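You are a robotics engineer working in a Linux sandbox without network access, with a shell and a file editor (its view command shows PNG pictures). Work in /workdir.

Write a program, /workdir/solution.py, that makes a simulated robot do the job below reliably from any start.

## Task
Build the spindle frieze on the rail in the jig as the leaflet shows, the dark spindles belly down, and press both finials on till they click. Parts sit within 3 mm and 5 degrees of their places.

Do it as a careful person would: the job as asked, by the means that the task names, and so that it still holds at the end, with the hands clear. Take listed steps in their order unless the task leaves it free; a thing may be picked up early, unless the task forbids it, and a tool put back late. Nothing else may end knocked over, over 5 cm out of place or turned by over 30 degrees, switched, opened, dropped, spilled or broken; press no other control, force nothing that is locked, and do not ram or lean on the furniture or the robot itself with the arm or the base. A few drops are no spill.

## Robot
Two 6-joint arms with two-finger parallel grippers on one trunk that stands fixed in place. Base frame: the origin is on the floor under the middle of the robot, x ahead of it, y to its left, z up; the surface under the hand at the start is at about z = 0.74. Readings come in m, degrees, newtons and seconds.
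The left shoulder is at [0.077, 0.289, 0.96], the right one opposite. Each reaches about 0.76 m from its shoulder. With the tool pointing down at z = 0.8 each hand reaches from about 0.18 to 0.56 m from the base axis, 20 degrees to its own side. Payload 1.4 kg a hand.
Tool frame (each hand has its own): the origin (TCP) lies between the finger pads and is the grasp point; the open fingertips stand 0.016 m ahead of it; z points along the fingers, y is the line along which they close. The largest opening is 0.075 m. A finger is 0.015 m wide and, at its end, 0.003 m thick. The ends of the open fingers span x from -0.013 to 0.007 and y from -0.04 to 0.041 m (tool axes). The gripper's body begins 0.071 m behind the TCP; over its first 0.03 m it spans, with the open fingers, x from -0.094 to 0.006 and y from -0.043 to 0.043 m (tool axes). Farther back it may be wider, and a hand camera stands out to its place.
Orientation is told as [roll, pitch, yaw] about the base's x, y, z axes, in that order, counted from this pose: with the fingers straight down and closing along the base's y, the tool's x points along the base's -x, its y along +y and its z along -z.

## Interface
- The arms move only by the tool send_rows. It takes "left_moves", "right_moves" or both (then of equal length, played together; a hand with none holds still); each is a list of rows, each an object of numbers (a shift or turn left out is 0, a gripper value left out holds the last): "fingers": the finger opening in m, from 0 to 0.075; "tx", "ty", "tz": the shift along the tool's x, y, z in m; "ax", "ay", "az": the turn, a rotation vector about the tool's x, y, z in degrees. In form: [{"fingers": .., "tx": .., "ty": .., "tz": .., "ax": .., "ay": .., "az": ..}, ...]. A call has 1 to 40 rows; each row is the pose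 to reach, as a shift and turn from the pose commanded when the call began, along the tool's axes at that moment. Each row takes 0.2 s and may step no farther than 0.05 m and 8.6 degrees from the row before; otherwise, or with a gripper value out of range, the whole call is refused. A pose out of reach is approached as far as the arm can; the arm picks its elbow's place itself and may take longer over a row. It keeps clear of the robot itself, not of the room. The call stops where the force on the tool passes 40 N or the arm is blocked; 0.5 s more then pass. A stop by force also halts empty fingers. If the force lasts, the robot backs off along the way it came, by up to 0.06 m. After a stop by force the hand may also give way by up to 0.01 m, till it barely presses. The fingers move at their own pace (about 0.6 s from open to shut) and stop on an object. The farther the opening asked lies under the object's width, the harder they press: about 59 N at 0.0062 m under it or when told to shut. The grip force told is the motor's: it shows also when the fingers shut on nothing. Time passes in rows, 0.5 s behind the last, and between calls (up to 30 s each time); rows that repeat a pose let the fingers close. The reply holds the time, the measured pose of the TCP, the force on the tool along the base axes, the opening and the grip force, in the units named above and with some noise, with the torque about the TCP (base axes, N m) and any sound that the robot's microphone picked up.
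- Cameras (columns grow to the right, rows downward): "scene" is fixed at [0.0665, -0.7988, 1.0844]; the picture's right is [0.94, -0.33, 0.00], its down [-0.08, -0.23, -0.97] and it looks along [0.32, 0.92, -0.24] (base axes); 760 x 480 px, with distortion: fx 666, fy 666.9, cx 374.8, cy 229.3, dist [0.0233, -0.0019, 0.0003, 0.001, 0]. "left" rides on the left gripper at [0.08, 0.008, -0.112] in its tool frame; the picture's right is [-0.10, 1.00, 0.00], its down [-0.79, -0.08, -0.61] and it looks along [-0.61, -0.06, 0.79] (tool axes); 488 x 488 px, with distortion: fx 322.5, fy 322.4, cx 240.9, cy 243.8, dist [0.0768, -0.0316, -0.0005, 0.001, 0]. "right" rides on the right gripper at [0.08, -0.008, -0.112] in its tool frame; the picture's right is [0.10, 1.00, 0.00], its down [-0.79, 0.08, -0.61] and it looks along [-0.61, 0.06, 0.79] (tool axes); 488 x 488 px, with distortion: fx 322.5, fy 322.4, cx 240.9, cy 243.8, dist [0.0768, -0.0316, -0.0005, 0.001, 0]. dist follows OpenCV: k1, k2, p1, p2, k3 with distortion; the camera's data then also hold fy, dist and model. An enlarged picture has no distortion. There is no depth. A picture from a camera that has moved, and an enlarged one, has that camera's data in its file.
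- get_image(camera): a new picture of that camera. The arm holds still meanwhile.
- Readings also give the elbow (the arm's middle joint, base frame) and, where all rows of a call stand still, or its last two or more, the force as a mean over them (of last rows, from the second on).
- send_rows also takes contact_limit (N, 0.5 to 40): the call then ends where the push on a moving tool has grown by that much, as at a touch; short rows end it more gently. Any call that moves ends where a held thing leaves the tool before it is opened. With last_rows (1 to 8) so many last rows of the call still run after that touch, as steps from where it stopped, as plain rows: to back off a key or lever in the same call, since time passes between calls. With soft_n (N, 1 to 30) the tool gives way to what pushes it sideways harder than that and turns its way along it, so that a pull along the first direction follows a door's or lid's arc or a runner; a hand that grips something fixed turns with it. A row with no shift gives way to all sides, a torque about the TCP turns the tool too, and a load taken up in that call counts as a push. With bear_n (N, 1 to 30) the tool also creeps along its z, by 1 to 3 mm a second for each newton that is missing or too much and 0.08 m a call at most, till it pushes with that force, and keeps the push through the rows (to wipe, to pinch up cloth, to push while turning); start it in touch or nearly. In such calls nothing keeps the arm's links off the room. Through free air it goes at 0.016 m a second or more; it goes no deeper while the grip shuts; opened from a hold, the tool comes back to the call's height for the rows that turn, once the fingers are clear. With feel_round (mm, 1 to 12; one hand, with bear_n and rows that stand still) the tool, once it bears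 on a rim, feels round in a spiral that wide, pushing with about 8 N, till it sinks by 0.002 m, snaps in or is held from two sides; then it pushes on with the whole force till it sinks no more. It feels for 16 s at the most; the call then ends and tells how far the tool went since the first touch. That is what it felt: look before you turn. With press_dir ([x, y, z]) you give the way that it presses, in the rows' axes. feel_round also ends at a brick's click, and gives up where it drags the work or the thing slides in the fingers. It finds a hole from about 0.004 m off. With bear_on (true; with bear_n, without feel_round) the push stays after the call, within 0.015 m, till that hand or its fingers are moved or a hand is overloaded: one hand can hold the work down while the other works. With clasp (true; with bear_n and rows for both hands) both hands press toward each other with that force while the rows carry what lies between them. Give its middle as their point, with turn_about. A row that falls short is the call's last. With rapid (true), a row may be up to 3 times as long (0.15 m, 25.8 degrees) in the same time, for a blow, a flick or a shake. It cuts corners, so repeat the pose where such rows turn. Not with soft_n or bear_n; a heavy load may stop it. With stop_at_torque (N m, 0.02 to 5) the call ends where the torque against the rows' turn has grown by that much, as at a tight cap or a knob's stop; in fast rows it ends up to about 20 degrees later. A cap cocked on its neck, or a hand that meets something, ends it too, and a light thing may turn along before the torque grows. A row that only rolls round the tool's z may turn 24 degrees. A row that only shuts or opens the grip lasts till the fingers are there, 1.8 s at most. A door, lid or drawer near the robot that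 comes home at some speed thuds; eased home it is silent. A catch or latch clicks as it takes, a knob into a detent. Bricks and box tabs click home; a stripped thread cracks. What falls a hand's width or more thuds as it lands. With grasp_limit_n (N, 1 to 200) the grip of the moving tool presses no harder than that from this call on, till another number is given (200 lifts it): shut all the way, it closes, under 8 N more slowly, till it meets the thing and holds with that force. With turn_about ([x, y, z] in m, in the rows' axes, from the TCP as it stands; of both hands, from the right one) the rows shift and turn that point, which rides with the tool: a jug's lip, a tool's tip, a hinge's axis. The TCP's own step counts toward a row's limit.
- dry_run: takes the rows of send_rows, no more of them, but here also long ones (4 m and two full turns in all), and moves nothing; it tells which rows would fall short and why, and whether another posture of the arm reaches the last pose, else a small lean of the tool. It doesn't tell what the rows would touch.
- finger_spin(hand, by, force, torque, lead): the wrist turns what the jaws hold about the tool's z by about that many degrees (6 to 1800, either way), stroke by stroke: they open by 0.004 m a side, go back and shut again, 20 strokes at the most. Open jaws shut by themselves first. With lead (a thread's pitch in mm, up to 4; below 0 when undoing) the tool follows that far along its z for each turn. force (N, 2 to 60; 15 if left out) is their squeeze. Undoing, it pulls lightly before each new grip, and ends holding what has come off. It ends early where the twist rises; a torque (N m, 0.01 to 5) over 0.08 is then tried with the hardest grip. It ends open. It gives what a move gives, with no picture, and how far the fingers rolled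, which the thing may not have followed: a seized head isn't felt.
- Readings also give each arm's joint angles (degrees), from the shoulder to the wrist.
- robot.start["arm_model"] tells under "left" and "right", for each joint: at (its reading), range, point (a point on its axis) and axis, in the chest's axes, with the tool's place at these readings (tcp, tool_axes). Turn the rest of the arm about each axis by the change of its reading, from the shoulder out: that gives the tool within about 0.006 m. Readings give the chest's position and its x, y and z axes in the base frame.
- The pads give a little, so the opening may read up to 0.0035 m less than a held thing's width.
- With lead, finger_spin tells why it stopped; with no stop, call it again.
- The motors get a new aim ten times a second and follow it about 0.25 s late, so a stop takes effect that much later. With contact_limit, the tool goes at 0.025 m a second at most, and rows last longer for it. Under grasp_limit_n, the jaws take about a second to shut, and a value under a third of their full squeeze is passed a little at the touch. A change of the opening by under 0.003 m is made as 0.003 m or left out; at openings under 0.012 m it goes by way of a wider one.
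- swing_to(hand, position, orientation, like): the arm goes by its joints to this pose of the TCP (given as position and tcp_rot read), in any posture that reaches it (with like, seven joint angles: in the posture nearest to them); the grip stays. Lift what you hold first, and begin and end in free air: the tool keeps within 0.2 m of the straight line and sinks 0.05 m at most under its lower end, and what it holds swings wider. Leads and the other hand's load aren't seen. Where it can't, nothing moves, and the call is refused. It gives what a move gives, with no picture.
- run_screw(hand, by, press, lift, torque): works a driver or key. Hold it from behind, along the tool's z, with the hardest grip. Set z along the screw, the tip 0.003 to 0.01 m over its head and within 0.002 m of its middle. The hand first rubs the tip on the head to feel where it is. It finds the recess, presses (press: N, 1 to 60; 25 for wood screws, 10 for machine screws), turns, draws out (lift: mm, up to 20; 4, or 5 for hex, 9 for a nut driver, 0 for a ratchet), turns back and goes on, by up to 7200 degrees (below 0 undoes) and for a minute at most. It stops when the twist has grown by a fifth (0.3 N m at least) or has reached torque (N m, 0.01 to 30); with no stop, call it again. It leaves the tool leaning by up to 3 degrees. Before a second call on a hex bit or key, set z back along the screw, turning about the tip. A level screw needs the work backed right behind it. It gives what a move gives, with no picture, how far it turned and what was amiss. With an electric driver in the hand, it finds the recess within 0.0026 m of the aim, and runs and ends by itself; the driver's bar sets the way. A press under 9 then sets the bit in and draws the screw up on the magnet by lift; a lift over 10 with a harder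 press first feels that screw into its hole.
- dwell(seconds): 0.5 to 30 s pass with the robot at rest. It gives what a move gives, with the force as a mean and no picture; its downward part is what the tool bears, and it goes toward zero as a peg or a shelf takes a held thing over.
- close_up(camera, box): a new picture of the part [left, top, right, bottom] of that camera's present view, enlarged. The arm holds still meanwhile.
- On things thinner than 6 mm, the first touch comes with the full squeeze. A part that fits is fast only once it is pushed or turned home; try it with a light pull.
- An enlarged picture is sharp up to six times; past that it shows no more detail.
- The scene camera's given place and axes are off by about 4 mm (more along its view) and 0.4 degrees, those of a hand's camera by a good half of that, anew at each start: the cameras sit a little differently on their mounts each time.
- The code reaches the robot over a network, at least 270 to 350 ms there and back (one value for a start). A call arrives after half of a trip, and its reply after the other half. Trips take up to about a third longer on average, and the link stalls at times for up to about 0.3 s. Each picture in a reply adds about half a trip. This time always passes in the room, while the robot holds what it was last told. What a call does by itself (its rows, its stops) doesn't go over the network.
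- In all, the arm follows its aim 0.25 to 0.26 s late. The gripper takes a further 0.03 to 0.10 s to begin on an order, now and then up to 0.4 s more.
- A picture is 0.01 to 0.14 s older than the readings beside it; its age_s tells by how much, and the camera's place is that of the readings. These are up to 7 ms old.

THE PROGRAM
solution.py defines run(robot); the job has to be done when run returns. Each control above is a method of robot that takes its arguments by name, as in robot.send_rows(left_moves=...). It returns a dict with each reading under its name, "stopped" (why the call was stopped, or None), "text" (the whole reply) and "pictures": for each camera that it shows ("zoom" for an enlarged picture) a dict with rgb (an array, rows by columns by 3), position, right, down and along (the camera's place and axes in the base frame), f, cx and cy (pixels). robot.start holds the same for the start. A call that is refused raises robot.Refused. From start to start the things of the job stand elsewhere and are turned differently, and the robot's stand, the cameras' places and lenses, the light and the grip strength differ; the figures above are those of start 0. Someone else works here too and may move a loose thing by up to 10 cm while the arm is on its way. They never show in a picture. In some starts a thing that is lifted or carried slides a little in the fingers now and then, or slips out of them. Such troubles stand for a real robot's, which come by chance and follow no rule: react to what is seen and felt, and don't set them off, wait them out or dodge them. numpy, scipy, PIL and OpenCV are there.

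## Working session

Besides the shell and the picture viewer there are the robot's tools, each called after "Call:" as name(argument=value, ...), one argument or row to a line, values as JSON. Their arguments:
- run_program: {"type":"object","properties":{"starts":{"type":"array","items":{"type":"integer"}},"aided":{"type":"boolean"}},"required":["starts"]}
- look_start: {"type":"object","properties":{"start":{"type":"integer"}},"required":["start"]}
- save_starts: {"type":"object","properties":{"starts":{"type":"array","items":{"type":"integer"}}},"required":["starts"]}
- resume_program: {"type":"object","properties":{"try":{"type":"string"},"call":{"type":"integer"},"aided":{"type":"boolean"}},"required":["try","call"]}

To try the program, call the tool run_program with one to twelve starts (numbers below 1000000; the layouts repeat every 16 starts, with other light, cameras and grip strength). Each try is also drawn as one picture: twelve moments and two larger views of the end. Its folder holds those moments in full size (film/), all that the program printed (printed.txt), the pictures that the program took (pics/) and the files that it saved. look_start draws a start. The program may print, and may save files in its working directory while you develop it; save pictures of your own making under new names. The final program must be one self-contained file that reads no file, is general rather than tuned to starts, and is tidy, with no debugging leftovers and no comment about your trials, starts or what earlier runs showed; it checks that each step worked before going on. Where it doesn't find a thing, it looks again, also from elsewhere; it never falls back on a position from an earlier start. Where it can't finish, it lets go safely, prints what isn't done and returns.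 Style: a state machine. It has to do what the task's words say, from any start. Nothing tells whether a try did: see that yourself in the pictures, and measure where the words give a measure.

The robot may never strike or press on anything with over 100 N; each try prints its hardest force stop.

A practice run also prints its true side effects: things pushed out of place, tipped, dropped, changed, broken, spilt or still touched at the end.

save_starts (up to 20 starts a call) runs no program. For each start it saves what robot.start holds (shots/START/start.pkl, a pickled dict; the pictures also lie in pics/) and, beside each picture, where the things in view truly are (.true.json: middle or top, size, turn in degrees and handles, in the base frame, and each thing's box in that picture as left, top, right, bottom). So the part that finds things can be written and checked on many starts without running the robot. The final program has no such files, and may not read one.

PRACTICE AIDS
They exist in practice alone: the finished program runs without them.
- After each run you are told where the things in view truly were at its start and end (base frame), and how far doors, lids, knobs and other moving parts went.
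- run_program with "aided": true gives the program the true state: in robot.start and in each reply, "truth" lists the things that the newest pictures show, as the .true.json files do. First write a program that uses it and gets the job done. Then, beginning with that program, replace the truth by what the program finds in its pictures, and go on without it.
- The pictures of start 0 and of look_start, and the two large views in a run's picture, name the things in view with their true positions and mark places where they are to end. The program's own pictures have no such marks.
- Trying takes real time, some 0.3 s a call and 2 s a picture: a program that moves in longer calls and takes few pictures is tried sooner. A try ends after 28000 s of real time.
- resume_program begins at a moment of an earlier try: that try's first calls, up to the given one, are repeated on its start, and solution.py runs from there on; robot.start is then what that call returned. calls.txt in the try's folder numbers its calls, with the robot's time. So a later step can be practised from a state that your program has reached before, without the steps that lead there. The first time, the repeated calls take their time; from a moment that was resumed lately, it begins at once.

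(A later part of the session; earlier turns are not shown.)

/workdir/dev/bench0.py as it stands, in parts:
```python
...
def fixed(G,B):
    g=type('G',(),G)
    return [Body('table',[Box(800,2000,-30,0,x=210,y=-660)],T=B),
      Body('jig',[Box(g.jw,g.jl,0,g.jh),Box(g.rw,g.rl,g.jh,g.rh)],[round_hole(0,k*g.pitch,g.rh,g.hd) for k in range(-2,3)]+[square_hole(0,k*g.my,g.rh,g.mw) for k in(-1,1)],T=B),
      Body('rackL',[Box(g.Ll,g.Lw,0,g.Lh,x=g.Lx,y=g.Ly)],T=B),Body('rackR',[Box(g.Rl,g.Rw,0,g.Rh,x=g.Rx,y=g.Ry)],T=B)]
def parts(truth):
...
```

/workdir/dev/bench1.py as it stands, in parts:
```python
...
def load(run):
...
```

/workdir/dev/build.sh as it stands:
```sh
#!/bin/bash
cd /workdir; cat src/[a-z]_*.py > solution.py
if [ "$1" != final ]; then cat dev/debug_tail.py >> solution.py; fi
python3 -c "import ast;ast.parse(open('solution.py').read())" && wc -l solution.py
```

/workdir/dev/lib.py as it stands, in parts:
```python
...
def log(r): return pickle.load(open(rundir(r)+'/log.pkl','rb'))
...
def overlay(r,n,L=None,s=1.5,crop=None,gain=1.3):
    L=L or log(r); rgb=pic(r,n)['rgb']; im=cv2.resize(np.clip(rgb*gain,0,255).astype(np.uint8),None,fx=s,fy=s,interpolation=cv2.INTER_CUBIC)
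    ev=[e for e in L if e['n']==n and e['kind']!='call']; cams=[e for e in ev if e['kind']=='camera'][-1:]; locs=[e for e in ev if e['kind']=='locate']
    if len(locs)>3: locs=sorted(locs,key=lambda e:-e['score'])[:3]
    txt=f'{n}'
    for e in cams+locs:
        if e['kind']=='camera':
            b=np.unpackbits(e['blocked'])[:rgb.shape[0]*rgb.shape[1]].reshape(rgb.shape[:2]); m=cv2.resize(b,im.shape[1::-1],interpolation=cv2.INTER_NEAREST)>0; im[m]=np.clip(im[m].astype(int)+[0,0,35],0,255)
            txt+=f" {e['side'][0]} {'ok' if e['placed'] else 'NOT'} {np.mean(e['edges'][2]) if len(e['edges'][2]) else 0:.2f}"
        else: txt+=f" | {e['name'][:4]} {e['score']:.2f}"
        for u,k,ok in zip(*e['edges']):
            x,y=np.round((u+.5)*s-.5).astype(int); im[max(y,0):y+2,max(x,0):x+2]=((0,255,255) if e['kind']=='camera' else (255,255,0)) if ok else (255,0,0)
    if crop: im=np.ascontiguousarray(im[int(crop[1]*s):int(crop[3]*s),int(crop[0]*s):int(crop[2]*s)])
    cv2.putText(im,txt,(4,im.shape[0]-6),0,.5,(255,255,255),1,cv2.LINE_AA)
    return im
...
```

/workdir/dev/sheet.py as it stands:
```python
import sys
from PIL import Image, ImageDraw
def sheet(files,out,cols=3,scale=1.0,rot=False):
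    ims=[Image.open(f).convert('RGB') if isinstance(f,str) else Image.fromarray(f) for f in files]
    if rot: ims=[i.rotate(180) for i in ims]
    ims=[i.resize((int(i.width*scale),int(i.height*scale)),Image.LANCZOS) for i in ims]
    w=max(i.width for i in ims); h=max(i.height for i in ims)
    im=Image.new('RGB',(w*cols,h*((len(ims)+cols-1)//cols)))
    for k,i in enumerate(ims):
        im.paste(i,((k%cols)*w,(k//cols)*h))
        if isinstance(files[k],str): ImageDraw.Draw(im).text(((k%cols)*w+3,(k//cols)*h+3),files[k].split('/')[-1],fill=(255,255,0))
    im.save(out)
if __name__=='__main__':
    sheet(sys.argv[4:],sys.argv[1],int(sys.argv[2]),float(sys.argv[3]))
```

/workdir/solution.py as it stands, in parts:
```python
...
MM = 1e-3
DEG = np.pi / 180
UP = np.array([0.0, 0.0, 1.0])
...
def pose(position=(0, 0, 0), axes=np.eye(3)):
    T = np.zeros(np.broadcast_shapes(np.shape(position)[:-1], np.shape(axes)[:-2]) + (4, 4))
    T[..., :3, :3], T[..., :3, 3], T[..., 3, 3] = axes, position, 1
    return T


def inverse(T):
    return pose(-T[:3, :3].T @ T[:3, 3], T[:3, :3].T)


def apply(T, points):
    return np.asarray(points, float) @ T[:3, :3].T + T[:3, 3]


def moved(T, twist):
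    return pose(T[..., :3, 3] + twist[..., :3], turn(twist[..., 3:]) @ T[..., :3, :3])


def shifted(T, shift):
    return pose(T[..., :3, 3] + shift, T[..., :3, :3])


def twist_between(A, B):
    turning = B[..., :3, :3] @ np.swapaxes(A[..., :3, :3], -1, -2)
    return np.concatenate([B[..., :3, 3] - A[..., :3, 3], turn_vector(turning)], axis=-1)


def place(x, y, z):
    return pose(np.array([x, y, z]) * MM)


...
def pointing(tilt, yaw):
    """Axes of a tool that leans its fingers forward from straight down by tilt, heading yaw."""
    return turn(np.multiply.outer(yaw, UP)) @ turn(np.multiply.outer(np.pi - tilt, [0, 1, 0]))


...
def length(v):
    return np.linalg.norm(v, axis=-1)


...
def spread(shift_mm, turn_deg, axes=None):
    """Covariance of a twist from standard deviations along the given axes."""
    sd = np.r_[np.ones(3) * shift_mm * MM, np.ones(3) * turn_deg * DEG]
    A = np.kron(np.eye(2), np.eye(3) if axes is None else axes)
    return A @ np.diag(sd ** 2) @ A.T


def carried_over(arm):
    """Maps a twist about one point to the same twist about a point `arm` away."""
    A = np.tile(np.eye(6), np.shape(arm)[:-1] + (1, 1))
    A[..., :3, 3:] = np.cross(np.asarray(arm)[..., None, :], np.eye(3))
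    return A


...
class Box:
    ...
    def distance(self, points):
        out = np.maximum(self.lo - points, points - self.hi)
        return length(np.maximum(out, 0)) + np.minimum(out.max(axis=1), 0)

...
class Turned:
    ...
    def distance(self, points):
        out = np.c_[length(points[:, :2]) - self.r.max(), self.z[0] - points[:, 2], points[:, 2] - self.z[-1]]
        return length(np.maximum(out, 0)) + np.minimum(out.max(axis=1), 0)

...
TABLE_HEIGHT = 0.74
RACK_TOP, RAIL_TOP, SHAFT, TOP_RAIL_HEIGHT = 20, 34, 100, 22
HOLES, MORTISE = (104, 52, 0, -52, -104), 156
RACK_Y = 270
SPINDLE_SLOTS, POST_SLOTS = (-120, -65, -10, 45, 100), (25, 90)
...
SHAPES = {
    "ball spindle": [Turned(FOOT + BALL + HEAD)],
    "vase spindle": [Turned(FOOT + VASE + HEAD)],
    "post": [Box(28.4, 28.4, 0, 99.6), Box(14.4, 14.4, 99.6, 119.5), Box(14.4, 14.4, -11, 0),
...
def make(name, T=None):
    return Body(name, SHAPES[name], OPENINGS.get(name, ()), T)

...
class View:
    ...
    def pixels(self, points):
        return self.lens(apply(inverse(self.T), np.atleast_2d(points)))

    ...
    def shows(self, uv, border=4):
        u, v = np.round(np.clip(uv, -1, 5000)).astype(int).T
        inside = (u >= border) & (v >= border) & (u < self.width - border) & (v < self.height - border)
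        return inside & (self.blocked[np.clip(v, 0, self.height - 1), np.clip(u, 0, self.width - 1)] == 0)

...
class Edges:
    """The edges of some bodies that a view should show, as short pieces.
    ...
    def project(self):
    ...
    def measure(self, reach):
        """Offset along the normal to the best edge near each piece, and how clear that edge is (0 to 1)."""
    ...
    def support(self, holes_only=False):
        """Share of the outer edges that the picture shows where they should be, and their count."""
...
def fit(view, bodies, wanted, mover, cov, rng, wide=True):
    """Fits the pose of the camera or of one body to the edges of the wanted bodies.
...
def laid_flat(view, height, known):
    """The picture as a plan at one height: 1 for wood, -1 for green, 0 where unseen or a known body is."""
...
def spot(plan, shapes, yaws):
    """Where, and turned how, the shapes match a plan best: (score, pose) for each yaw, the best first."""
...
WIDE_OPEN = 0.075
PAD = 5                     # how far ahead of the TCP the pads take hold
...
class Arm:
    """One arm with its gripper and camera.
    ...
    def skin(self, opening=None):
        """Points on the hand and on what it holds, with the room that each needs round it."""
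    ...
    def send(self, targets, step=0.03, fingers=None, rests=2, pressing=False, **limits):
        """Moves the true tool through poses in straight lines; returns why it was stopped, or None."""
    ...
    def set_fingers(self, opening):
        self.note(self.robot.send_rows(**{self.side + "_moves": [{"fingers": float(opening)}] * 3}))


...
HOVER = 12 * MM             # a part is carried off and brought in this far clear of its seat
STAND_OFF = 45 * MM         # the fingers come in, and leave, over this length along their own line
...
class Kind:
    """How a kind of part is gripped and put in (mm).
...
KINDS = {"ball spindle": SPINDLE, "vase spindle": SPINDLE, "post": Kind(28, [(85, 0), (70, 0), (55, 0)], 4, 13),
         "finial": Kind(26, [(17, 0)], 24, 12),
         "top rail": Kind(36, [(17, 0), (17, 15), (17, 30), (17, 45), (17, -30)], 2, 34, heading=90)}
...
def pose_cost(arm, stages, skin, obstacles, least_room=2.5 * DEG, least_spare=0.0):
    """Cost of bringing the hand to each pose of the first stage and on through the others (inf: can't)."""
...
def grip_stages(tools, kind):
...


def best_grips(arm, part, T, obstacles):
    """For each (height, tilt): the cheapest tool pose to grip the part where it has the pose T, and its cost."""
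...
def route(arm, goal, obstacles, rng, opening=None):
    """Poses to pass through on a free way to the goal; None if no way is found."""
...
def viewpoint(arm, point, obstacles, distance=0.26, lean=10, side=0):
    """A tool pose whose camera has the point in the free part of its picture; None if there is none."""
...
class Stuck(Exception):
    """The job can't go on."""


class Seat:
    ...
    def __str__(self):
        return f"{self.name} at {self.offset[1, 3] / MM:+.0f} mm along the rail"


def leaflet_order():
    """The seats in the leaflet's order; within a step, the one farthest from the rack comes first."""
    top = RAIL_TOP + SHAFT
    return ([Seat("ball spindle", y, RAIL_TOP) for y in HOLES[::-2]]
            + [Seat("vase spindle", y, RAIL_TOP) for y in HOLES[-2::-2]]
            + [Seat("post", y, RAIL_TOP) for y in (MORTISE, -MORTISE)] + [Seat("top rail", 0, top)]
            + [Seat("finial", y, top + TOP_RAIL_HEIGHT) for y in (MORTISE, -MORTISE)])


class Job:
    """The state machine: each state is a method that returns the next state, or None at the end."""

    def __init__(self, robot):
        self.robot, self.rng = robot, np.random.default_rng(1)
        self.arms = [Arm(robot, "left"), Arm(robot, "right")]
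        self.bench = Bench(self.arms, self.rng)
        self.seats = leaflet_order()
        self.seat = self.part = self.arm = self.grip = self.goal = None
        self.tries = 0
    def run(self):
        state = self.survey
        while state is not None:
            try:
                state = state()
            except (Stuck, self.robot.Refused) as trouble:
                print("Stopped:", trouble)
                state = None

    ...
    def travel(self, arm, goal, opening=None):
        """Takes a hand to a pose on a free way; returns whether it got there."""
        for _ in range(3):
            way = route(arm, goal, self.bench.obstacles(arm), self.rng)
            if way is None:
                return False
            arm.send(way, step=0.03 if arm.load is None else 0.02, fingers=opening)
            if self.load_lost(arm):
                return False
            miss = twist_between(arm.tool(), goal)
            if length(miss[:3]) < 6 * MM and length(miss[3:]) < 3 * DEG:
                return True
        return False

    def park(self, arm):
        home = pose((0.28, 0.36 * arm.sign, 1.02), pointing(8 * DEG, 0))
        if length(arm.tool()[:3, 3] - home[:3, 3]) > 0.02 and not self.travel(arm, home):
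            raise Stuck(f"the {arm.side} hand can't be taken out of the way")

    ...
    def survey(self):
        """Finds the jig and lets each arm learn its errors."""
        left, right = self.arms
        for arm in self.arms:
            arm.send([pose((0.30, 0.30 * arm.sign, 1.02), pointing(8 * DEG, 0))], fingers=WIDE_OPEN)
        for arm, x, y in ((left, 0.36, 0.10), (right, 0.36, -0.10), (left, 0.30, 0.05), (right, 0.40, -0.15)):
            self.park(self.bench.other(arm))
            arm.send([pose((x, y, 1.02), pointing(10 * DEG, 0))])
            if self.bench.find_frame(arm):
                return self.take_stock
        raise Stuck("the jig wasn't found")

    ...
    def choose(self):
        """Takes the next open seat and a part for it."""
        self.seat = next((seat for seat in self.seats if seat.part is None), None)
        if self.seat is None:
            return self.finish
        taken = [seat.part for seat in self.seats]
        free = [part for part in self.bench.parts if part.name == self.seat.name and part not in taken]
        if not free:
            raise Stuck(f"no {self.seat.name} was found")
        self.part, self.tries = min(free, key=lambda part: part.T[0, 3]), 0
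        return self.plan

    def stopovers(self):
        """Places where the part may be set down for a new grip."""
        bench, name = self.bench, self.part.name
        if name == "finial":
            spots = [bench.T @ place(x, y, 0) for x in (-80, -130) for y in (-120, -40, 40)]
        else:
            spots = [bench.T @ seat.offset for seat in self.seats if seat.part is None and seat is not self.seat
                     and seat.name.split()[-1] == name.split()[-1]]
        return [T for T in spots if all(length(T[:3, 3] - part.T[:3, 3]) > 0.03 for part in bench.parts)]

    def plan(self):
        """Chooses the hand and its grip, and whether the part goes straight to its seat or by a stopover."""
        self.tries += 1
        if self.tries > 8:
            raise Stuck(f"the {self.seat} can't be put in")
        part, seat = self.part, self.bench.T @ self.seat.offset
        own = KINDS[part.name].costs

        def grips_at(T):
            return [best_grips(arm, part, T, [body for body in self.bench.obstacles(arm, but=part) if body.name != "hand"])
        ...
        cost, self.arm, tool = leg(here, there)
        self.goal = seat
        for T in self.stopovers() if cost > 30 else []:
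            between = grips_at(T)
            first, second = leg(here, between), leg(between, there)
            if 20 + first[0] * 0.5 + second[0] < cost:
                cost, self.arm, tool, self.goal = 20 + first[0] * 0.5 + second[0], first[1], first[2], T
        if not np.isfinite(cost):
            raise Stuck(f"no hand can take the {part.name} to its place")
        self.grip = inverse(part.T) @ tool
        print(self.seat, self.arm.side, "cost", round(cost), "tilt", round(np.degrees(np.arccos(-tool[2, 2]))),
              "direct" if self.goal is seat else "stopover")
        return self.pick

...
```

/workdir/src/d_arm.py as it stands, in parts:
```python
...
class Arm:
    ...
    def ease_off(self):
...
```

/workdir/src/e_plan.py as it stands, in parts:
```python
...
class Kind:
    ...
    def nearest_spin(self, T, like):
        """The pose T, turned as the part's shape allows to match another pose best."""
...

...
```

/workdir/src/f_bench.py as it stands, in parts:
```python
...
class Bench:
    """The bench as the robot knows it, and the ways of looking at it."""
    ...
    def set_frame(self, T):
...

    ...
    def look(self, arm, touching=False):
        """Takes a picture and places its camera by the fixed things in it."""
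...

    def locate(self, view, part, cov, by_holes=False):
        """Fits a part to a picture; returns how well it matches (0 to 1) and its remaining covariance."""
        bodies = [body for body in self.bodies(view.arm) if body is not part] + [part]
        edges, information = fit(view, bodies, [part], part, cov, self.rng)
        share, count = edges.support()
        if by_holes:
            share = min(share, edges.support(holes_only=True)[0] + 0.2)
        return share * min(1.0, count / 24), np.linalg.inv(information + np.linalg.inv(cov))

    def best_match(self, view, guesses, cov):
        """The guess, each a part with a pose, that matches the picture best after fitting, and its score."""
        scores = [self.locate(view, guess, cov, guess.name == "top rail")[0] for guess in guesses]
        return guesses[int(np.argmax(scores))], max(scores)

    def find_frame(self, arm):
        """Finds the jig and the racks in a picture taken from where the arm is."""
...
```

```bash
cd /workdir && python3 - <<'E'
def sub(p,a,b):
    s=open(p).read(); assert s.count(a)==1,(p,a,s.count(a)); open(p,'w').write(s.replace(a,b))
f='src/f_bench.py'
sub(f,'''    def best_match(self, view, guesses, cov):
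        """The guess, each a part with a pose, that matches the picture best after fitting, and its score."""
        scores = [self.locate(view, guess, cov, guess.name == "top rail")[0] for guess in guesses]
        return guesses[int(np.argmax(scores))], max(scores)
''','''    def best_fit(self, view, part, options, least):
        """Fits a part from several starts, each a pose, a covariance and a bonus; keeps the best if it is good."""
        best, before = (least, part.T), part.T
        for part.T, cov, bonus in options:
            score = self.locate(view, part, cov)
            if score > least:
                best = max(best, (score + bonus, part.T), key=lambda match: match[0])
        part.T = best[1]
        return best[0] if part.T is not before else 0.0

    def follow_load(self, arm, eye, touching):
        """Looks with one arm's camera where the part in a hand truly is; returns whether that worked."""
        view, part = self.look(eye, touching), arm.load
        tool = view.T @ inverse(arm.mount) if eye is arm else arm.tool()
        lever = carried_over(part.T[:3, 3] - apply(tool, PAD * MM * UP))
        hand = spread(0.1, 0.05) if eye is arm else spread(1.5, 0.3)
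        firm, slid = (lever @ (hand + spread([shift, 0.5, shift], [0.5, swing, 0.5], tool[:3, :3])) @ lever.T
                      for shift, swing in ((0.5, 0.6), (4, 5)))
        seen = self.best_fit(view, part, [(part.T, firm, 0.08), (part.T, slid, 0)], 0.55)
        arm.hold = inverse(tool) @ part.T
        return seen > 0 and view.placed

    def free(self, part):
        """Whether no other known part takes up the place of this one."""
        middle = apply(part.T, part.skin.mean(axis=0))[None]
        return all(other.distance(middle, 0.01)[0] > 4 * MM for other in self.parts if other is not part)

    def forget(self, part):
        self.parts = [other for other in self.parts if other is not part]
        self.settled = [other for other in self.settled if other is not part]

    def settle(self, part, T):
        self.forget(part)
        part.T = T
        self.parts.append(part)
        self.settled.append(part)

    def discover(self, view, name):
        """Looks in a picture for a loose part that isn't known yet, and returns it or None."""
        height = make(name).skin[:, 2].max()
        plan = laid_flat(view, TABLE_HEIGHT + 0.7 * height, self.bodies(view.arm)[1:])
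        if name == "top rail":
            guesses = [T for _, T in spot(plan, [make(name)], np.radians(np.arange(-90, 90, 3)))[:2]]
            cov = spread([4, 12, 0.2], [0.1, 0.1, 1.5], guesses[0][:3, :3])
        else:
            guesses = [T for _, T in spot(plan, [make(name)], [0])]
            guesses += [self.T @ place(x, -RACK_Y, RACK_TOP) for x in range(-135, 130, 14)]
            cov = spread([7, 8, 0.2], 0.1)
        part = make(name)
        options = [(T, cov, 0) for T in guesses if view.shows(view.pixels(T[:3, 3]))[0] and self.free(make(name, T))]
        if self.best_fit(view, part, options, 0.78) and self.free(part):
            self.parts.append(part)
            return part
        return None
''')
sub(f,'''    def locate(self, view, part, cov, by_holes=False):
        """Fits a part to a picture; returns how well it matches (0 to 1) and its remaining covariance."""
        bodies = [body for body in self.bodies(view.arm) if body is not part] + [part]
        edges, information = fit(view, bodies, [part], part, cov, self.rng)
        share, count = edges.support()
        if by_holes:
            share = min(share, edges.support(holes_only=True)[0] + 0.2)
        return share * min(1.0, count / 24), np.linalg.inv(information + np.linalg.inv(cov))
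''','''    def locate(self, view, part, cov):
        """Fits a part to a picture; returns how well it matches, from 0 to 1."""
        bodies = [body for body in self.bodies(view.arm) if body is not part] + [part]
        edges, _ = fit(view, bodies, [part], part, cov, self.rng)
        share, count = edges.support()
        holes, hole_count = edges.support(holes_only=True)
        if part.name == "top rail" and part not in self.parts:
            share = min(share, holes + 0.2)
        return share * min(1.0, count / 24)
''')
E
cat > src/g_job.py <<'E'


# ---------------------------------------------------------------- the job

TRIES = 10                  # grips that one seat may cost
PRESS_LIMIT = 40            # N


class Stuck(Exception):
    """The job can't go on."""


class Seat:
    """A place of the frieze, the part that is in it, and whether that part is home."""

    def __init__(self, name, y, z):
        self.name, self.offset = name, place(0, y, z)
        self.part, self.done, self.tries = None, False, 0

    def __str__(self):
        return f"{self.name} at {self.offset[1, 3] / MM:+.0f} mm along the rail"


def leaflet_order():
    """The seats in the leaflet's order; within a step, the one farthest from the rack comes first."""
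    top = RAIL_TOP + SHAFT
    return ([Seat("ball spindle", y, RAIL_TOP) for y in HOLES[::-2]]
            + [Seat("vase spindle", y, RAIL_TOP) for y in HOLES[-2::-2]]
            + [Seat("post", y, RAIL_TOP) for y in (MORTISE, -MORTISE)] + [Seat("top rail", 0, top)]
            + [Seat("finial", y, top + TOP_RAIL_HEIGHT) for y in (MORTISE, -MORTISE)])


class Job:
    """The state machine: each state is a method that returns the next state, or None at the end."""

    def __init__(self, robot):
        self.robot, self.rng = robot, np.random.default_rng(1)
        self.arms = [Arm(robot, "left"), Arm(robot, "right")]
        self.bench = Bench(self.arms, self.rng)
        self.seats = leaflet_order()
        self.seat = self.part = None            # the seat being worked on and the part meant for it
        self.arm = self.eye = None              # the arm that works and the arm whose camera guides it
        self.grip = self.origin = self.goal = None
        self.last_seen = {}                     # where a part of each name went missing
        self.misses = 0                         # failed tries to lower the held part in
        self.inspected = False

    def run(self, state):
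        while state is not None:
            try:
                state = state()
            except (Stuck, self.robot.Refused) as trouble:
                print("Stopped:", trouble)
                state = self.give_up if state not in (self.give_up, self.finish) else self.report

    # ---- moving and looking

    def travel(self, arm, goal, opening=None):
        """Takes a hand to a pose on a free way; returns whether it got there."""
        for _ in range(3):
            way = route(arm, goal, self.bench.obstacles(arm), self.rng)
            if way is None:
                return False
            arm.send(way, step=0.03 if arm.load is None else 0.02, fingers=opening)
            if arm.load is not None and not self.holds(arm):
                return False
            miss = twist_between(arm.tool(), goal)
            if length(miss[:3]) < 6 * MM and length(miss[3:]) < 3 * DEG:
                return True
        return False

    def park(self, arm):
        home = pose((0.28, 0.36 * arm.sign, 1.02), pointing(8 * DEG, 0))
        if length(arm.tool()[:3, 3] - home[:3, 3]) > 0.02 and not self.travel(arm, home):
            raise Stuck(f"the {arm.side} hand can't be taken out of the way")

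    def view_of(self, point, arm=None, **wishes):
        """A picture of a point from a good place, by the nearer arm unless one is named; None if that fails."""
        if arm is None:
            arm = min(self.arms, key=lambda arm: length(point - arm.chain.points[0]))
            self.park(self.bench.other(arm))
        target = viewpoint(arm, point, self.bench.obstacles(arm), **wishes)
        if target is None or not self.travel(arm, target):
            return None
        view = self.bench.look(arm)
        return view if view.placed else None

    def on_bench(self, x, y, z):
        return apply(self.bench.T, np.array([x, y, z]) * MM)

    def holds(self, arm):
        return arm.opening > KINDS[self.part.name].width - 9 * MM

    def spare(self, name):
        taken = [seat.part for seat in self.seats]
        return [part for part in self.bench.parts if part.name == name and part not in taken]

    def is_at(self, part, T, views):
        """Fits a part to each view near the pose T; returns how far it stands above it, or None if it isn't there."""
        kind, heights = KINDS[part.name], []
        for view in views:
            options = [(T, spread([0.7, 0.7, 1.5], 0.5), 0.05), (T, spread([2, 2, 6], 2), 0)]
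            if view is None or not self.bench.best_fit(view, part, options, 0.65):
                return None
            aside, up, lean = kind.misfit(part, T)
            if aside > 2.5 * MM or lean > 3 * DEG:
                return None
            heights.append(up)
        return max(heights)

    def examine(self, part, T):
        """Like is_at, with pictures taken for the purpose from up to three sides."""
        ends = KINDS[part.name].tips if part.name == "top rail" else [part.skin.mean(axis=0)]
        for side in (0, 35, -35):
            views = (self.view_of(point, distance=0.22, lean=30, side=side) for point in apply(T, ends))
            height = self.is_at(part, T, views)
            if height is not None:
                return height
        return None

    # ---- states: finding things

    def survey(self):
        """Finds the jig."""
        left, right = self.arms
        for arm, x, y in ((left, 0.36, 0.10), (right, 0.36, -0.10), (left, 0.30, 0.05), (right, 0.40, -0.15)):
            self.park(self.bench.other(arm))
            if self.travel(arm, pose((x, y, 1.02), pointing(10 * DEG, 0)), WIDE_OPEN) and self.bench.find_frame(arm):
                return self.take_stock
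        raise Stuck("the jig wasn't found")

    def take_stock(self):
        """Finds the parts where the kit lays them out."""
        left, right = self.arms
        self.read_rack(left, SPINDLE_SLOTS, RACK_Y, ("ball spindle", "vase spindle"))
        self.read_rack(right, POST_SLOTS, -RACK_Y, ("post",))
        view = self.view_of(self.on_bench(-65, -RACK_Y, 35), right, distance=0.2, side=-30)
        while view is not None and len(self.spare("finial")) < 2 and self.bench.discover(view, "finial"):
            pass
        view = self.view_of(self.on_bench(-120, -80, 20), distance=0.36, lean=0)
        if view is not None:
            self.bench.discover(view, "top rail")
        return self.choose

    def read_rack(self, arm, slots, y, names):
        """Finds out which of the named parts stands the right way up in each slot of a rack."""
        bench = self.bench
        self.park(bench.other(arm))
        self.view_of(self.on_bench(0, y / 2, 30), arm, distance=0.33)
        unknown = [make(names[0], bench.T @ place(x, y, RACK_TOP)) for x in slots]
        bench.parts += unknown
        for side in (45, 20, -30, 45, 0, 60):
            if not unknown:
                break
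            middle = np.mean([part.T[:3, 3] for part in unknown[:3]], axis=0) + 50 * MM * UP
            view = self.view_of(middle, arm, distance=0.27, lean=15, side=arm.sign * side)
            for slot in list(unknown) if view is not None else []:
                bench.forget(slot)
                scores = [bench.locate(view, make(name, slot.T), spread(0.6, 0.4)) for name in names]
                if max(scores) > 0.7:
                    bench.settle(make(names[int(np.argmax(scores))], slot.T), slot.T)
                    unknown.remove(slot)
                else:
                    bench.parts.append(slot)
        for slot in unknown:
            bench.forget(slot)

    def hunt(self):
        """Searches the bench for a part that isn't where it was, beginning near that place."""
        name = self.seat.name
        near = self.last_seen.get(name, self.on_bench(-120, 0, 0) if name == "top rail" else self.on_bench(-65, -RACK_Y, 0))
        points = [self.on_bench(x, y, 20) for x in (-130, 20) for y in (-330, -200, -70, 70, 200, 330)]
        for point in [np.r_[near[:2], TABLE_HEIGHT + 0.02]] + sorted(points, key=lambda point: length(point - near)):
            view = self.view_of(point, distance=0.36 if name == "top rail" else 0.26, lean=0)
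            if view is not None and self.bench.discover(view, name):
                return self.choose
        raise Stuck(f"no {name} was found")

    def missing(self):
        """Gives up the idea of where the part is."""
        self.last_seen[self.part.name] = self.part.T[:3, 3]
        self.bench.forget(self.part)
        self.seat.part = None
        return self.choose

    # ---- states: deciding

    def choose(self):
        """Takes the next open seat and a part for it."""
        self.seat = seat = next((seat for seat in self.seats if not seat.done), None)
        if seat is None or seat.name == "top rail":
            if not self.inspected:
                return self.inspect
            if seat is None:
                return self.finish
        if seat.tries >= TRIES:
            raise Stuck(f"the {seat} doesn't go in")
        if seat.part is not None:
            self.part = seat.part
            return self.plan_press
        spare = self.spare(seat.name)
        if not spare:
            return self.hunt
        if self.part not in spare:
            self.part = min(spare, key=lambda part: part.T[0, 3])
        return self.plan

    def grips_at(self, T):
        """For each arm, its best grips on the part where that has the pose T; after a failure others get a chance."""
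        found = []
        for arm in self.arms:
            obstacles = [body for body in self.bench.obstacles(arm, but=self.part) if body.name != "hand"]
            tools, cost = best_grips(arm, self.part, T, obstacles)
            found.append((tools, cost + 4 * max(self.seat.tries - 2, 0) * self.rng.random(len(cost))))
        return found

    def stopovers(self):
        """Places where the part may be set down for a new grip."""
        bench, name = self.bench, self.part.name
        if name == "finial":
            spots = [bench.T @ place(x, y, 0) for x in (-80, -130) for y in (-120, -40, 40)]
        else:
            spots = [bench.T @ seat.offset for seat in self.seats if seat.part is None and seat is not self.seat
                     and seat.name.split()[-1] == name.split()[-1]]
        return [T for T in spots if all(length(T[:3, 3] - part.T[:3, 3]) > 0.03 for part in bench.parts)]

    def plan(self):
        """Chooses the hand and its grip, and whether the part goes straight to its seat or by a stopover."""
        part, seat = self.part, self.bench.T @ self.seat.offset
        self.seat.tries += 1

        def leg(source, target):
            cost = np.array([a[1] + b[1] + KINDS[part.name].costs for a, b in zip(source, target)])
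            hand, grip = np.unravel_index(cost.argmin(), cost.shape)
            return cost.min(), self.arms[hand], source[hand][0][grip]

        here, there = self.grips_at(part.T), self.grips_at(seat)
        cost, self.arm, tool = leg(here, there)
        self.goal = seat
        for T in self.stopovers() if cost > 30 else []:
            between = self.grips_at(T)
            first, second = leg(here, between), leg(between, there)
            if 20 + first[0] * 0.5 + second[0] < cost:
                cost, self.arm, tool, self.goal = 20 + first[0] * 0.5 + second[0], first[1], first[2], T
        if not np.isfinite(cost):
            raise Stuck(f"no hand can take the {part.name} to its place")
        self.grip = inverse(part.T) @ tool
        return self.approach

    def plan_press(self):
        """Chooses the grip that puts the wrist most nearly over the part, since a soft wrist gives sideways."""
        self.seat.tries += 1
        options = self.grips_at(self.part.T)
        cost = np.array([cost + np.abs(KINDS[self.part.name].tilts / DEG - 11) for _, cost in options])
        if not np.isfinite(cost.min()):
            raise Stuck(f"no hand can press the {self.seat}")
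        hand, grip = np.unravel_index(cost.argmin(), cost.shape)
        self.arm, self.grip = self.arms[hand], inverse(self.part.T) @ options[hand][0][grip]
        return self.approach

    # ---- states: handling a part

    def approach(self):
        """Brings the open fingers round the part."""
        arm, part, bench = self.arm, self.part, self.bench
        kind, settled = KINDS[part.name], part in bench.settled
        self.park(bench.other(arm))
        if not self.travel(arm, part.T @ self.grip @ pose(-STAND_OFF * UP), kind.opening):
            return self.choose
        for step in range(6):
            view, before = bench.look(arm), part.T
            doubt = spread(0.5, 0.6) if settled else spread([3, 3, 0.3], [0.2, 0.2, 1.5])
            if not bench.best_fit(view, part, [(part.T, doubt, 0)], 0.6) and step == 0:
                return self.missing
            if settled:
                part.T = before
            miss = twist_between(arm.tool(), part.T @ self.grip)[:3]
            if length(miss) < (1.2 + 0.2 * step) * MM and abs(miss @ arm.tool()[:3, 1]) < (0.6 + 0.2 * step) * MM:
                return self.close
            arm.send([part.T @ self.grip], step=0.015)
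        self.back_off()
        return self.choose

    def back_off(self):
        arm = self.arm
        arm.load = None
        arm.set_fingers(KINDS[self.part.name].opening)
        arm.send([arm.tool() @ pose(-STAND_OFF * UP)], step=0.015)

    def close(self):
        """Shuts the fingers and checks that they hold the part."""
        arm, part = self.arm, self.part
        hold = inverse(arm.tool()) @ part.T
        arm.set_fingers(0)
        if abs(arm.opening + 1 * MM - KINDS[part.name].width) > 4 * MM:
            self.back_off()
            return self.missing
        if part is self.seat.part:
            return self.press
        if part in self.bench.settled:
            self.bench.settled.remove(part)
        arm.load, arm.hold, self.origin = part, hold, part.T
        return self.lift

    def lift(self):
        arm = self.arm
        arm.send([shifted(arm.tool(), (KINDS[self.part.name].depth + HOVER) * UP)], step=0.008)
        if not self.holds(arm):
            return self.dropped
        self.bench.follow_load(arm, arm, False)
        return self.carry

    def carry(self):
        """Brings the part over its goal, or else back over where it came from."""
        arm, kind = self.arm, KINDS[self.part.name]
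        for goal in (self.goal, self.origin):
            goals = goal @ kind.spins
            tools = goals @ inverse(arm.hold)
            cost = pose_cost(arm, grip_stages(tools, kind), arm.skin(kind.opening), self.bench.obstacles(arm),
                             least_room=0.3 * DEG, least_spare=-3 * MM)
            for k in np.argsort(cost)[:2]:
                if np.isfinite(cost[k]) and self.travel(arm, shifted(tools[k], (kind.depth + HOVER) * UP)):
                    self.goal, self.eye, self.misses = goals[k], arm, 0
                    return self.align
                if not self.holds(arm):
                    return self.dropped
        raise Stuck(f"there is no way to carry the {self.part.name}")

    def follow(self, touching=False):
        """Measures the held part; where its own hand sees too little, the other hand's camera is fetched."""
        arm, bench = self.arm, self.bench
        if (self.eye is not arm or self.part.name != "top rail") and bench.follow_load(arm, self.eye, touching):
            return True
        other = bench.other(arm)
        tips = apply(self.goal, KINDS[self.part.name].tips) + 15 * MM * UP
        tip = tips[np.argmax(tips[:, 1] * other.sign)]
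        for side in (0, 30, -30):
            if self.view_of(tip, other, distance=0.2, lean=35, side=side) and bench.follow_load(arm, other, touching):
                self.eye = other
                return True
        return False

    def align(self):
        """Lines the part up just over its goal."""
        arm, part = self.arm, self.part
        kind = KINDS[part.name]
        over = shifted(self.goal, (kind.depth + 4 * MM) * UP)
        for step in range(7):
            if not self.holds(arm):
                return self.dropped
            if not self.follow():
                raise Stuck(f"the {part.name} can't be seen in the hand")
            aside, up, lean = kind.misfit(part, over)
            if aside < (0.7 + 0.2 * step) * MM and abs(up) < 3 * MM and lean < 1 * DEG:
                break
            arm.send([kind.nearest_spin(over, part.T) @ inverse(arm.hold)], step=0.005)
        return self.lower

    def lower(self):
        """Lets the part down step by step; where it sticks, it is lifted and lined up anew."""
        arm, part = self.arm, self.part
        kind = KINDS[part.name]
        nudge = self.rng.normal(0, [1.2 * MM, 1.2 * MM, 0, 0, 0, 0.3 * DEG]) * (self.misses > 1)
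        goal = moved(kind.nearest_spin(self.goal, part.T), nudge)
        for aim in np.linspace(kind.depth - 5 * MM, kind.proud - 1.5 * MM, 2 + int(kind.depth / 0.016)):
            arm.send([shifted(goal, aim * UP) @ inverse(arm.hold)], step=0.003, contact_limit=20)
            if not self.holds(arm):
                return self.dropped
            self.follow(touching=True)
            if kind.misfit(part, goal)[1] > aim + 4.2 * MM:
                arm.send([shifted(goal, (kind.depth + 6 * MM) * UP) @ inverse(arm.hold)], step=0.005)
                self.misses += 1
                if self.misses > 8:
                    raise Stuck(f"the {part.name} doesn't go in")
                return self.align
        return self.release

    def release(self):
        self.back_off()
        return self.check

    def dropped(self):
        """The part has left the fingers."""
        self.back_off()
        self.inspected = False
        return self.missing

    def press(self):
        """Pushes the gripped finial straight down, harder and harder, until it clicks."""
        arm = self.arm
        rest, idle, clicked = arm.read, arm.force[2], False
        for _ in range(25):
            arm.bear_down(rest, 3 * MM)
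            clicked = "click" in arm.reply["text"]
            if clicked or arm.reply["stopped"] or arm.force[2] - idle > PRESS_LIMIT or not self.holds(arm):
                break
        arm.ease_off()
        self.back_off()
        self.goal, self.seat.done = self.bench.T @ self.seat.offset, clicked
        return self.check

    # ---- states: checking and ending

    def check(self):
        """Looks whether the part that was let go stands at its goal."""
        part, seat, bench = self.part, self.seat, self.bench
        kind, self.inspected = KINDS[part.name], False
        bench.settled = [other for other in bench.settled if other is not part]
        height = None if part.name == "top rail" else self.is_at(part, self.goal, [bench.look(self.arm)])
        if height is None or height > kind.proud + 1.5 * MM:
            height = self.examine(part, self.goal)
        if height is None:
            seat.done = False
            return self.missing
        if height > kind.proud + 1.5 * MM:
            seat.part, seat.done = None, False
        elif length(self.goal[:3, 3] - (bench.T @ seat.offset)[:3, 3]) < MM:
            seat.part, seat.done = part, seat.done or not kind.proud
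            bench.settle(part, shifted(self.goal, (0 if seat.done else kind.proud) * UP))
        elif part.name not in ("finial", "top rail"):
            bench.settle(part, self.goal)
        return self.choose

    def inspect(self):
        """Looks over all that is built, and reopens a seat whose part isn't home any more."""
        bench = self.bench
        doubtful = [seat for seat in self.seats if seat.done]
        for y in (-90, 90):
            view = self.view_of(self.on_bench(0, y, 100), distance=0.3, lean=30)
            for seat in list(doubtful):
                T = seat.part.T
                height, seat.part.T = self.is_at(seat.part, T, [view]), T
                if height is not None and height < 1.5 * MM:
                    doubtful.remove(seat)
        for seat in doubtful:
            part, T = seat.part, seat.part.T
            bench.settled.remove(part)
            height = self.examine(part, T)
            if height is not None and height < 1.5 * MM:
                bench.settle(part, T)
                continue
            seat.part, seat.done = None, False
            if height is None:
                self.last_seen[part.name] = T[:3, 3]
                bench.forget(part)
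        self.inspected = True
        return self.choose

    def give_up(self):
        """Sets down what a hand still holds."""
        for arm in self.arms:
            if arm.load is not None:
                depth = KINDS[arm.load.name].depth
                self.travel(arm, shifted(self.origin @ inverse(arm.hold), (depth + HOVER) * UP))
                height = arm.load.T[2, 3] - self.origin[2, 3]
                arm.send([shifted(arm.tool(), -height * UP)], step=0.004, contact_limit=12)
                self.back_off()
        return self.finish

    def finish(self):
        for arm in self.arms:
            self.park(arm)
        return self.report

    def report(self):
        open_seats = [str(seat) for seat in self.seats if not seat.done]
        print("Not done: " + "; ".join(open_seats) if open_seats else "Done: the frieze is built.")


def run(robot):
    job = Job(robot)
    job.run(job.survey)
E
cat > dev/debug_tail.py <<'E'


# ================= practice-only instrumentation
import pickle, time, traceback, base64, zlib
_LOG = []
np.set_printoptions(precision=1, suppress=True, linewidth=200)
_locate, _place_camera = Bench.locate, Bench.place_camera
_print = print
_trace = open("trace.txt", "w")
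_R = [None]
_U = np.r_[[MM] * 3, [DEG] * 3]


def print(*a):
    _print(*a, file=_trace, flush=True)
    if str(a[0]).startswith(("Stopped", "Traceback", "calls", "Not done", "Done")):
        _print(*a)


def _edges(view, bodies, wanted):
    try:
        e = Edges(view, bodies, wanted)
        e.project()
        off, cl = e.measure(1.0)
        return e.uv.astype(np.float32), e.kind, (np.abs(off) < 1.2) & (cl > .3)
    except Exception:
        return np.zeros((0, 2)), np.zeros(0, int), np.zeros(0, bool)


def _truth_of(view, part, bench):
    name = {"post": "end post", "finial": "acorn finial"}.get(part.name, part.name)
    mid = {"post": 60, "finial": 18, "top rail": 11}.get(part.name, 50)
    truth = getattr(view, "truth", None) or []
    rail = [t for t in truth if t["name"] == "bottom rail"]
    if rail and not hasattr(Bench, "true_origin"):
        Bench.true_origin = np.array([*rail[0]["centre"][:2], .74])
    c = [np.array(t["centre"]) - Bench.true_origin for t in truth if t["name"] == name and "size" in t and hasattr(Bench, "true_origin")]
    if not c:
        return None
    mine = apply(inverse(bench.T) @ part.T, mid * MM * UP)
    return min((mine - x for x in c), key=length) / MM


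def locate(self, view, part, cov, *a, **k):
    before = part.T.copy()
    out = _locate(self, view, part, cov, *a, **k)
    bodies = [b for b in self.bodies(view.arm) if b is not part] + [part]
    _LOG.append(dict(kind="locate", n=view.n, name=part.name, before=before, T=part.T.copy(), score=out, cov=cov, cam=view.T.copy(),
                     edges=_edges(view, bodies, [part]), err=_truth_of(view, part, self), held=part is view.arm.load, bench=self.T))
    return out


def place_camera(self, view, *a, **k):
    before = view.T.copy()
    out = _place_camera(self, view, *a, **k)
    e = _edges(view, self.bodies(view.arm), self.fixed[1:] + self.settled)
    _LOG.append(dict(kind="camera", n=view.n, side=view.arm.side, before=before, T=view.T.copy(), placed=out, edges=e, bench=self.T,
                     blocked=np.packbits(view.blocked), mount=view.arm.mount, opening=view.arm.opening, angles=view.arm.angles, read=view.read,
                     world=[(b.name, b.T.copy(), b in self.settled) for b in self.parts], other=self.other(view.arm).tool(), truth=view.truth,
                     calibrated=view.arm.calibrated))
    if not out:
        print("   !! camera not placed, picture", view.n, len(e[0]), round(float(np.mean(e[2])), 2) if len(e[0]) else 0)
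    return out


_picture, _misfit, _best_fit, _bear = Arm.picture, Kind.misfit, Bench.best_fit, Arm.bear_down


def picture(self):
    view = _picture(self)
    view.n, view.truth = self.robot.calls, self.robot.last.get("truth")
    return view


def misfit(self, part, T):
    out = _misfit(self, part, T)
    print("      misfit %.1f up %.1f lean %.1f" % (out[0] / MM, out[1] / MM, out[2] / DEG))
    return out


def best_fit(self, view, part, options, least):
    k, before = len(_LOG), part.T
    out = _best_fit(self, view, part, options, least)
    scores = [round(e["score"], 2) for e in _LOG[k:] if e["kind"] == "locate"]
    err = _truth_of(view, part, self)
    print("    fit", view.n, view.arm.side[0], part.name, scores if len(scores) < 4 else sorted(scores)[-3:], "moved", twist_between(before, part.T) / _U if len(options) < 3 else "",
          "err", "" if err is None else err)
    return out


def bear_down(self, rest, depth):
    _bear(self, rest, depth)
    print("    bear", self.robot.calls, "F", self.force, "drift", twist_between(rest, self.read) / _U, "cmd", twist_between(self.read, self.commanded) / _U, self.opening)


Bench.locate, Bench.place_camera, Arm.picture, Kind.misfit, Bench.best_fit, Arm.bear_down = locate, place_camera, picture, misfit, best_fit, bear_down
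_KNOWN = set()


class _Robot:
    def __init__(self, robot, start=None, calls=0):
        self._r, self.calls, self.start, self.Refused, self.last = robot, calls, start or robot.start, robot.Refused, robot.start

    def __getattr__(self, name):
        def call(**kw):
            self.calls += 1
            self.last = r = getattr(self._r, name)(**kw)
            _LOG.append(dict(kind="call", n=self.calls, name=name, kw=kw, reply={k: v for k, v in r.items() if k not in ("pictures", "truth")}))
            odd = {k: v for k, v in r.items() if not k.startswith(("left", "right", "chest")) and k not in ("t", "text", "pictures", "truth") and v is not None}
            if odd:
                print("   [call %d: %s]" % (self.calls, str(odd)[:300]))
            return r
        return call


def _snapshot(job):
    b, idx = job.bench, lambda p: job.bench.parts.index(p) if p in job.bench.parts else None
    return dict(kind="state", n=job.robot.calls, T=b.T, parts=[(p.name, p.T, p in b.settled) for p in b.parts], part=idx(job.part), inspected=job.inspected,
                seats=[(idx(s.part), s.done, s.tries) for s in job.seats], last_seen=dict(job.last_seen), origin=getattr(Bench, "true_origin", None),
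                arms=[{k: getattr(a, k) for k in ("errors", "doubt", "angles", "commanded", "mount", "calibrated", "read", "opening")} for a in job.arms])


def _restore(job, s):
    b = job.bench
    b.set_frame(s["T"])
    b.parts = [make(name, T) for name, T, _ in s["parts"]]
    b.settled = [p for p, x in zip(b.parts, s["parts"]) if x[2]]
    job.part, job.inspected, job.last_seen = None if s["part"] is None else b.parts[s["part"]], s["inspected"], s["last_seen"]
    for seat, (i, done, tries) in zip(job.seats, s["seats"]):
        seat.part, seat.done, seat.tries = None if i is None else b.parts[i], done, tries
    for a, d in zip(job.arms, s["arms"]):
        a.__dict__.update(d)
    if s["origin"] is not None:
        Bench.true_origin = s["origin"]


def _wrap(name):
    inner = getattr(Job, name)

    def state(self):
        if name == "choose":
            _LOG.append(_snapshot(self))
        extra = ""
        if name == "approach":
            tool = self.part.T @ self.grip
            extra = "%s | %s tilt %.0f heading %.0f" % (self.seat, self.arm.side, np.degrees(np.arccos(-tool[2, 2])), np.degrees(np.arctan2(-tool[0, 1], tool[1, 1])))
            if self.seat.part is None and length(self.goal[:3, 3] - (self.bench.T @ self.seat.offset)[:3, 3]) > MM:
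                extra += " stopover"
        if name == "lift":
            extra = "width %.1f" % (self.arm.opening / MM)
        print(name.upper(), self.robot.calls, extra)
        return inner(self)
    setattr(Job, name, state)


for _name in "survey take_stock hunt missing choose approach close lift carry align lower release dropped press check inspect give_up finish".split():
    if hasattr(Job, _name):
        _wrap(_name)


def run(robot):
    t0 = time.time()
    resume = globals().get("_RESUME")
    try:
        if resume:
            start, s = pickle.loads(zlib.decompress(base64.b64decode(resume)))
            robot = _Robot(robot, start, s["n"])
            job = Job(robot)
            _restore(job, s)
            globals().get("_experiment", lambda job: job.run(job.choose))(job)
        else:
            robot = _Robot(robot)
            start = {k: v for k, v in robot.start.items() if k != "truth"}
            start["pictures"] = {k: {**v, "rgb": np.zeros((4, 4, 3), np.uint8)} for k, v in start["pictures"].items()}
            _LOG.append(dict(kind="start", n=0, start=start))
            job = Job(robot)
            job.run(job.survey)
    except Exception:
        print(traceback.format_exc())
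    finally:
        pickle.dump(_LOG, open("log.pkl", "wb"))
        print("calls", robot.calls, "real", round(time.time() - t0), "cpu", round(time.process_time()))
E
cat > dev/resume.py <<'E'
# usage: resume.py RUN CALL [experiment.py]  -> builds solution.py that resumes from that state
import sys,pickle,zlib,base64,glob,subprocess
L=pickle.load(open(sorted(glob.glob(f'/workdir/runs/{sys.argv[1]}*'))[0]+'/log.pkl','rb'))
S=[e for e in L if e['kind']=='state']; print('states at',[e['n'] for e in S])
s=[e for e in S if e['n']==int(sys.argv[2])][-1]; start=[e for e in L if e['kind']=='start'][0]['start']
subprocess.run(['/workdir/dev/build.sh'])
with open('/workdir/solution.py','a') as f:
    f.write('\n_RESUME = %r\n'%base64.b64encode(zlib.compress(pickle.dumps((start,s)))))
    if len(sys.argv)>3: f.write(open(sys.argv[3]).read())
E
python3 - <<'E'
p='/workdir/dev/lib.py'; s=open(p).read()
s=s.replace("e['kind']!='call']","e['kind'] in('camera','locate')]"); open(p,'w').write(s)
E
dev/build.sh
```

```text
1709 solution.py
```

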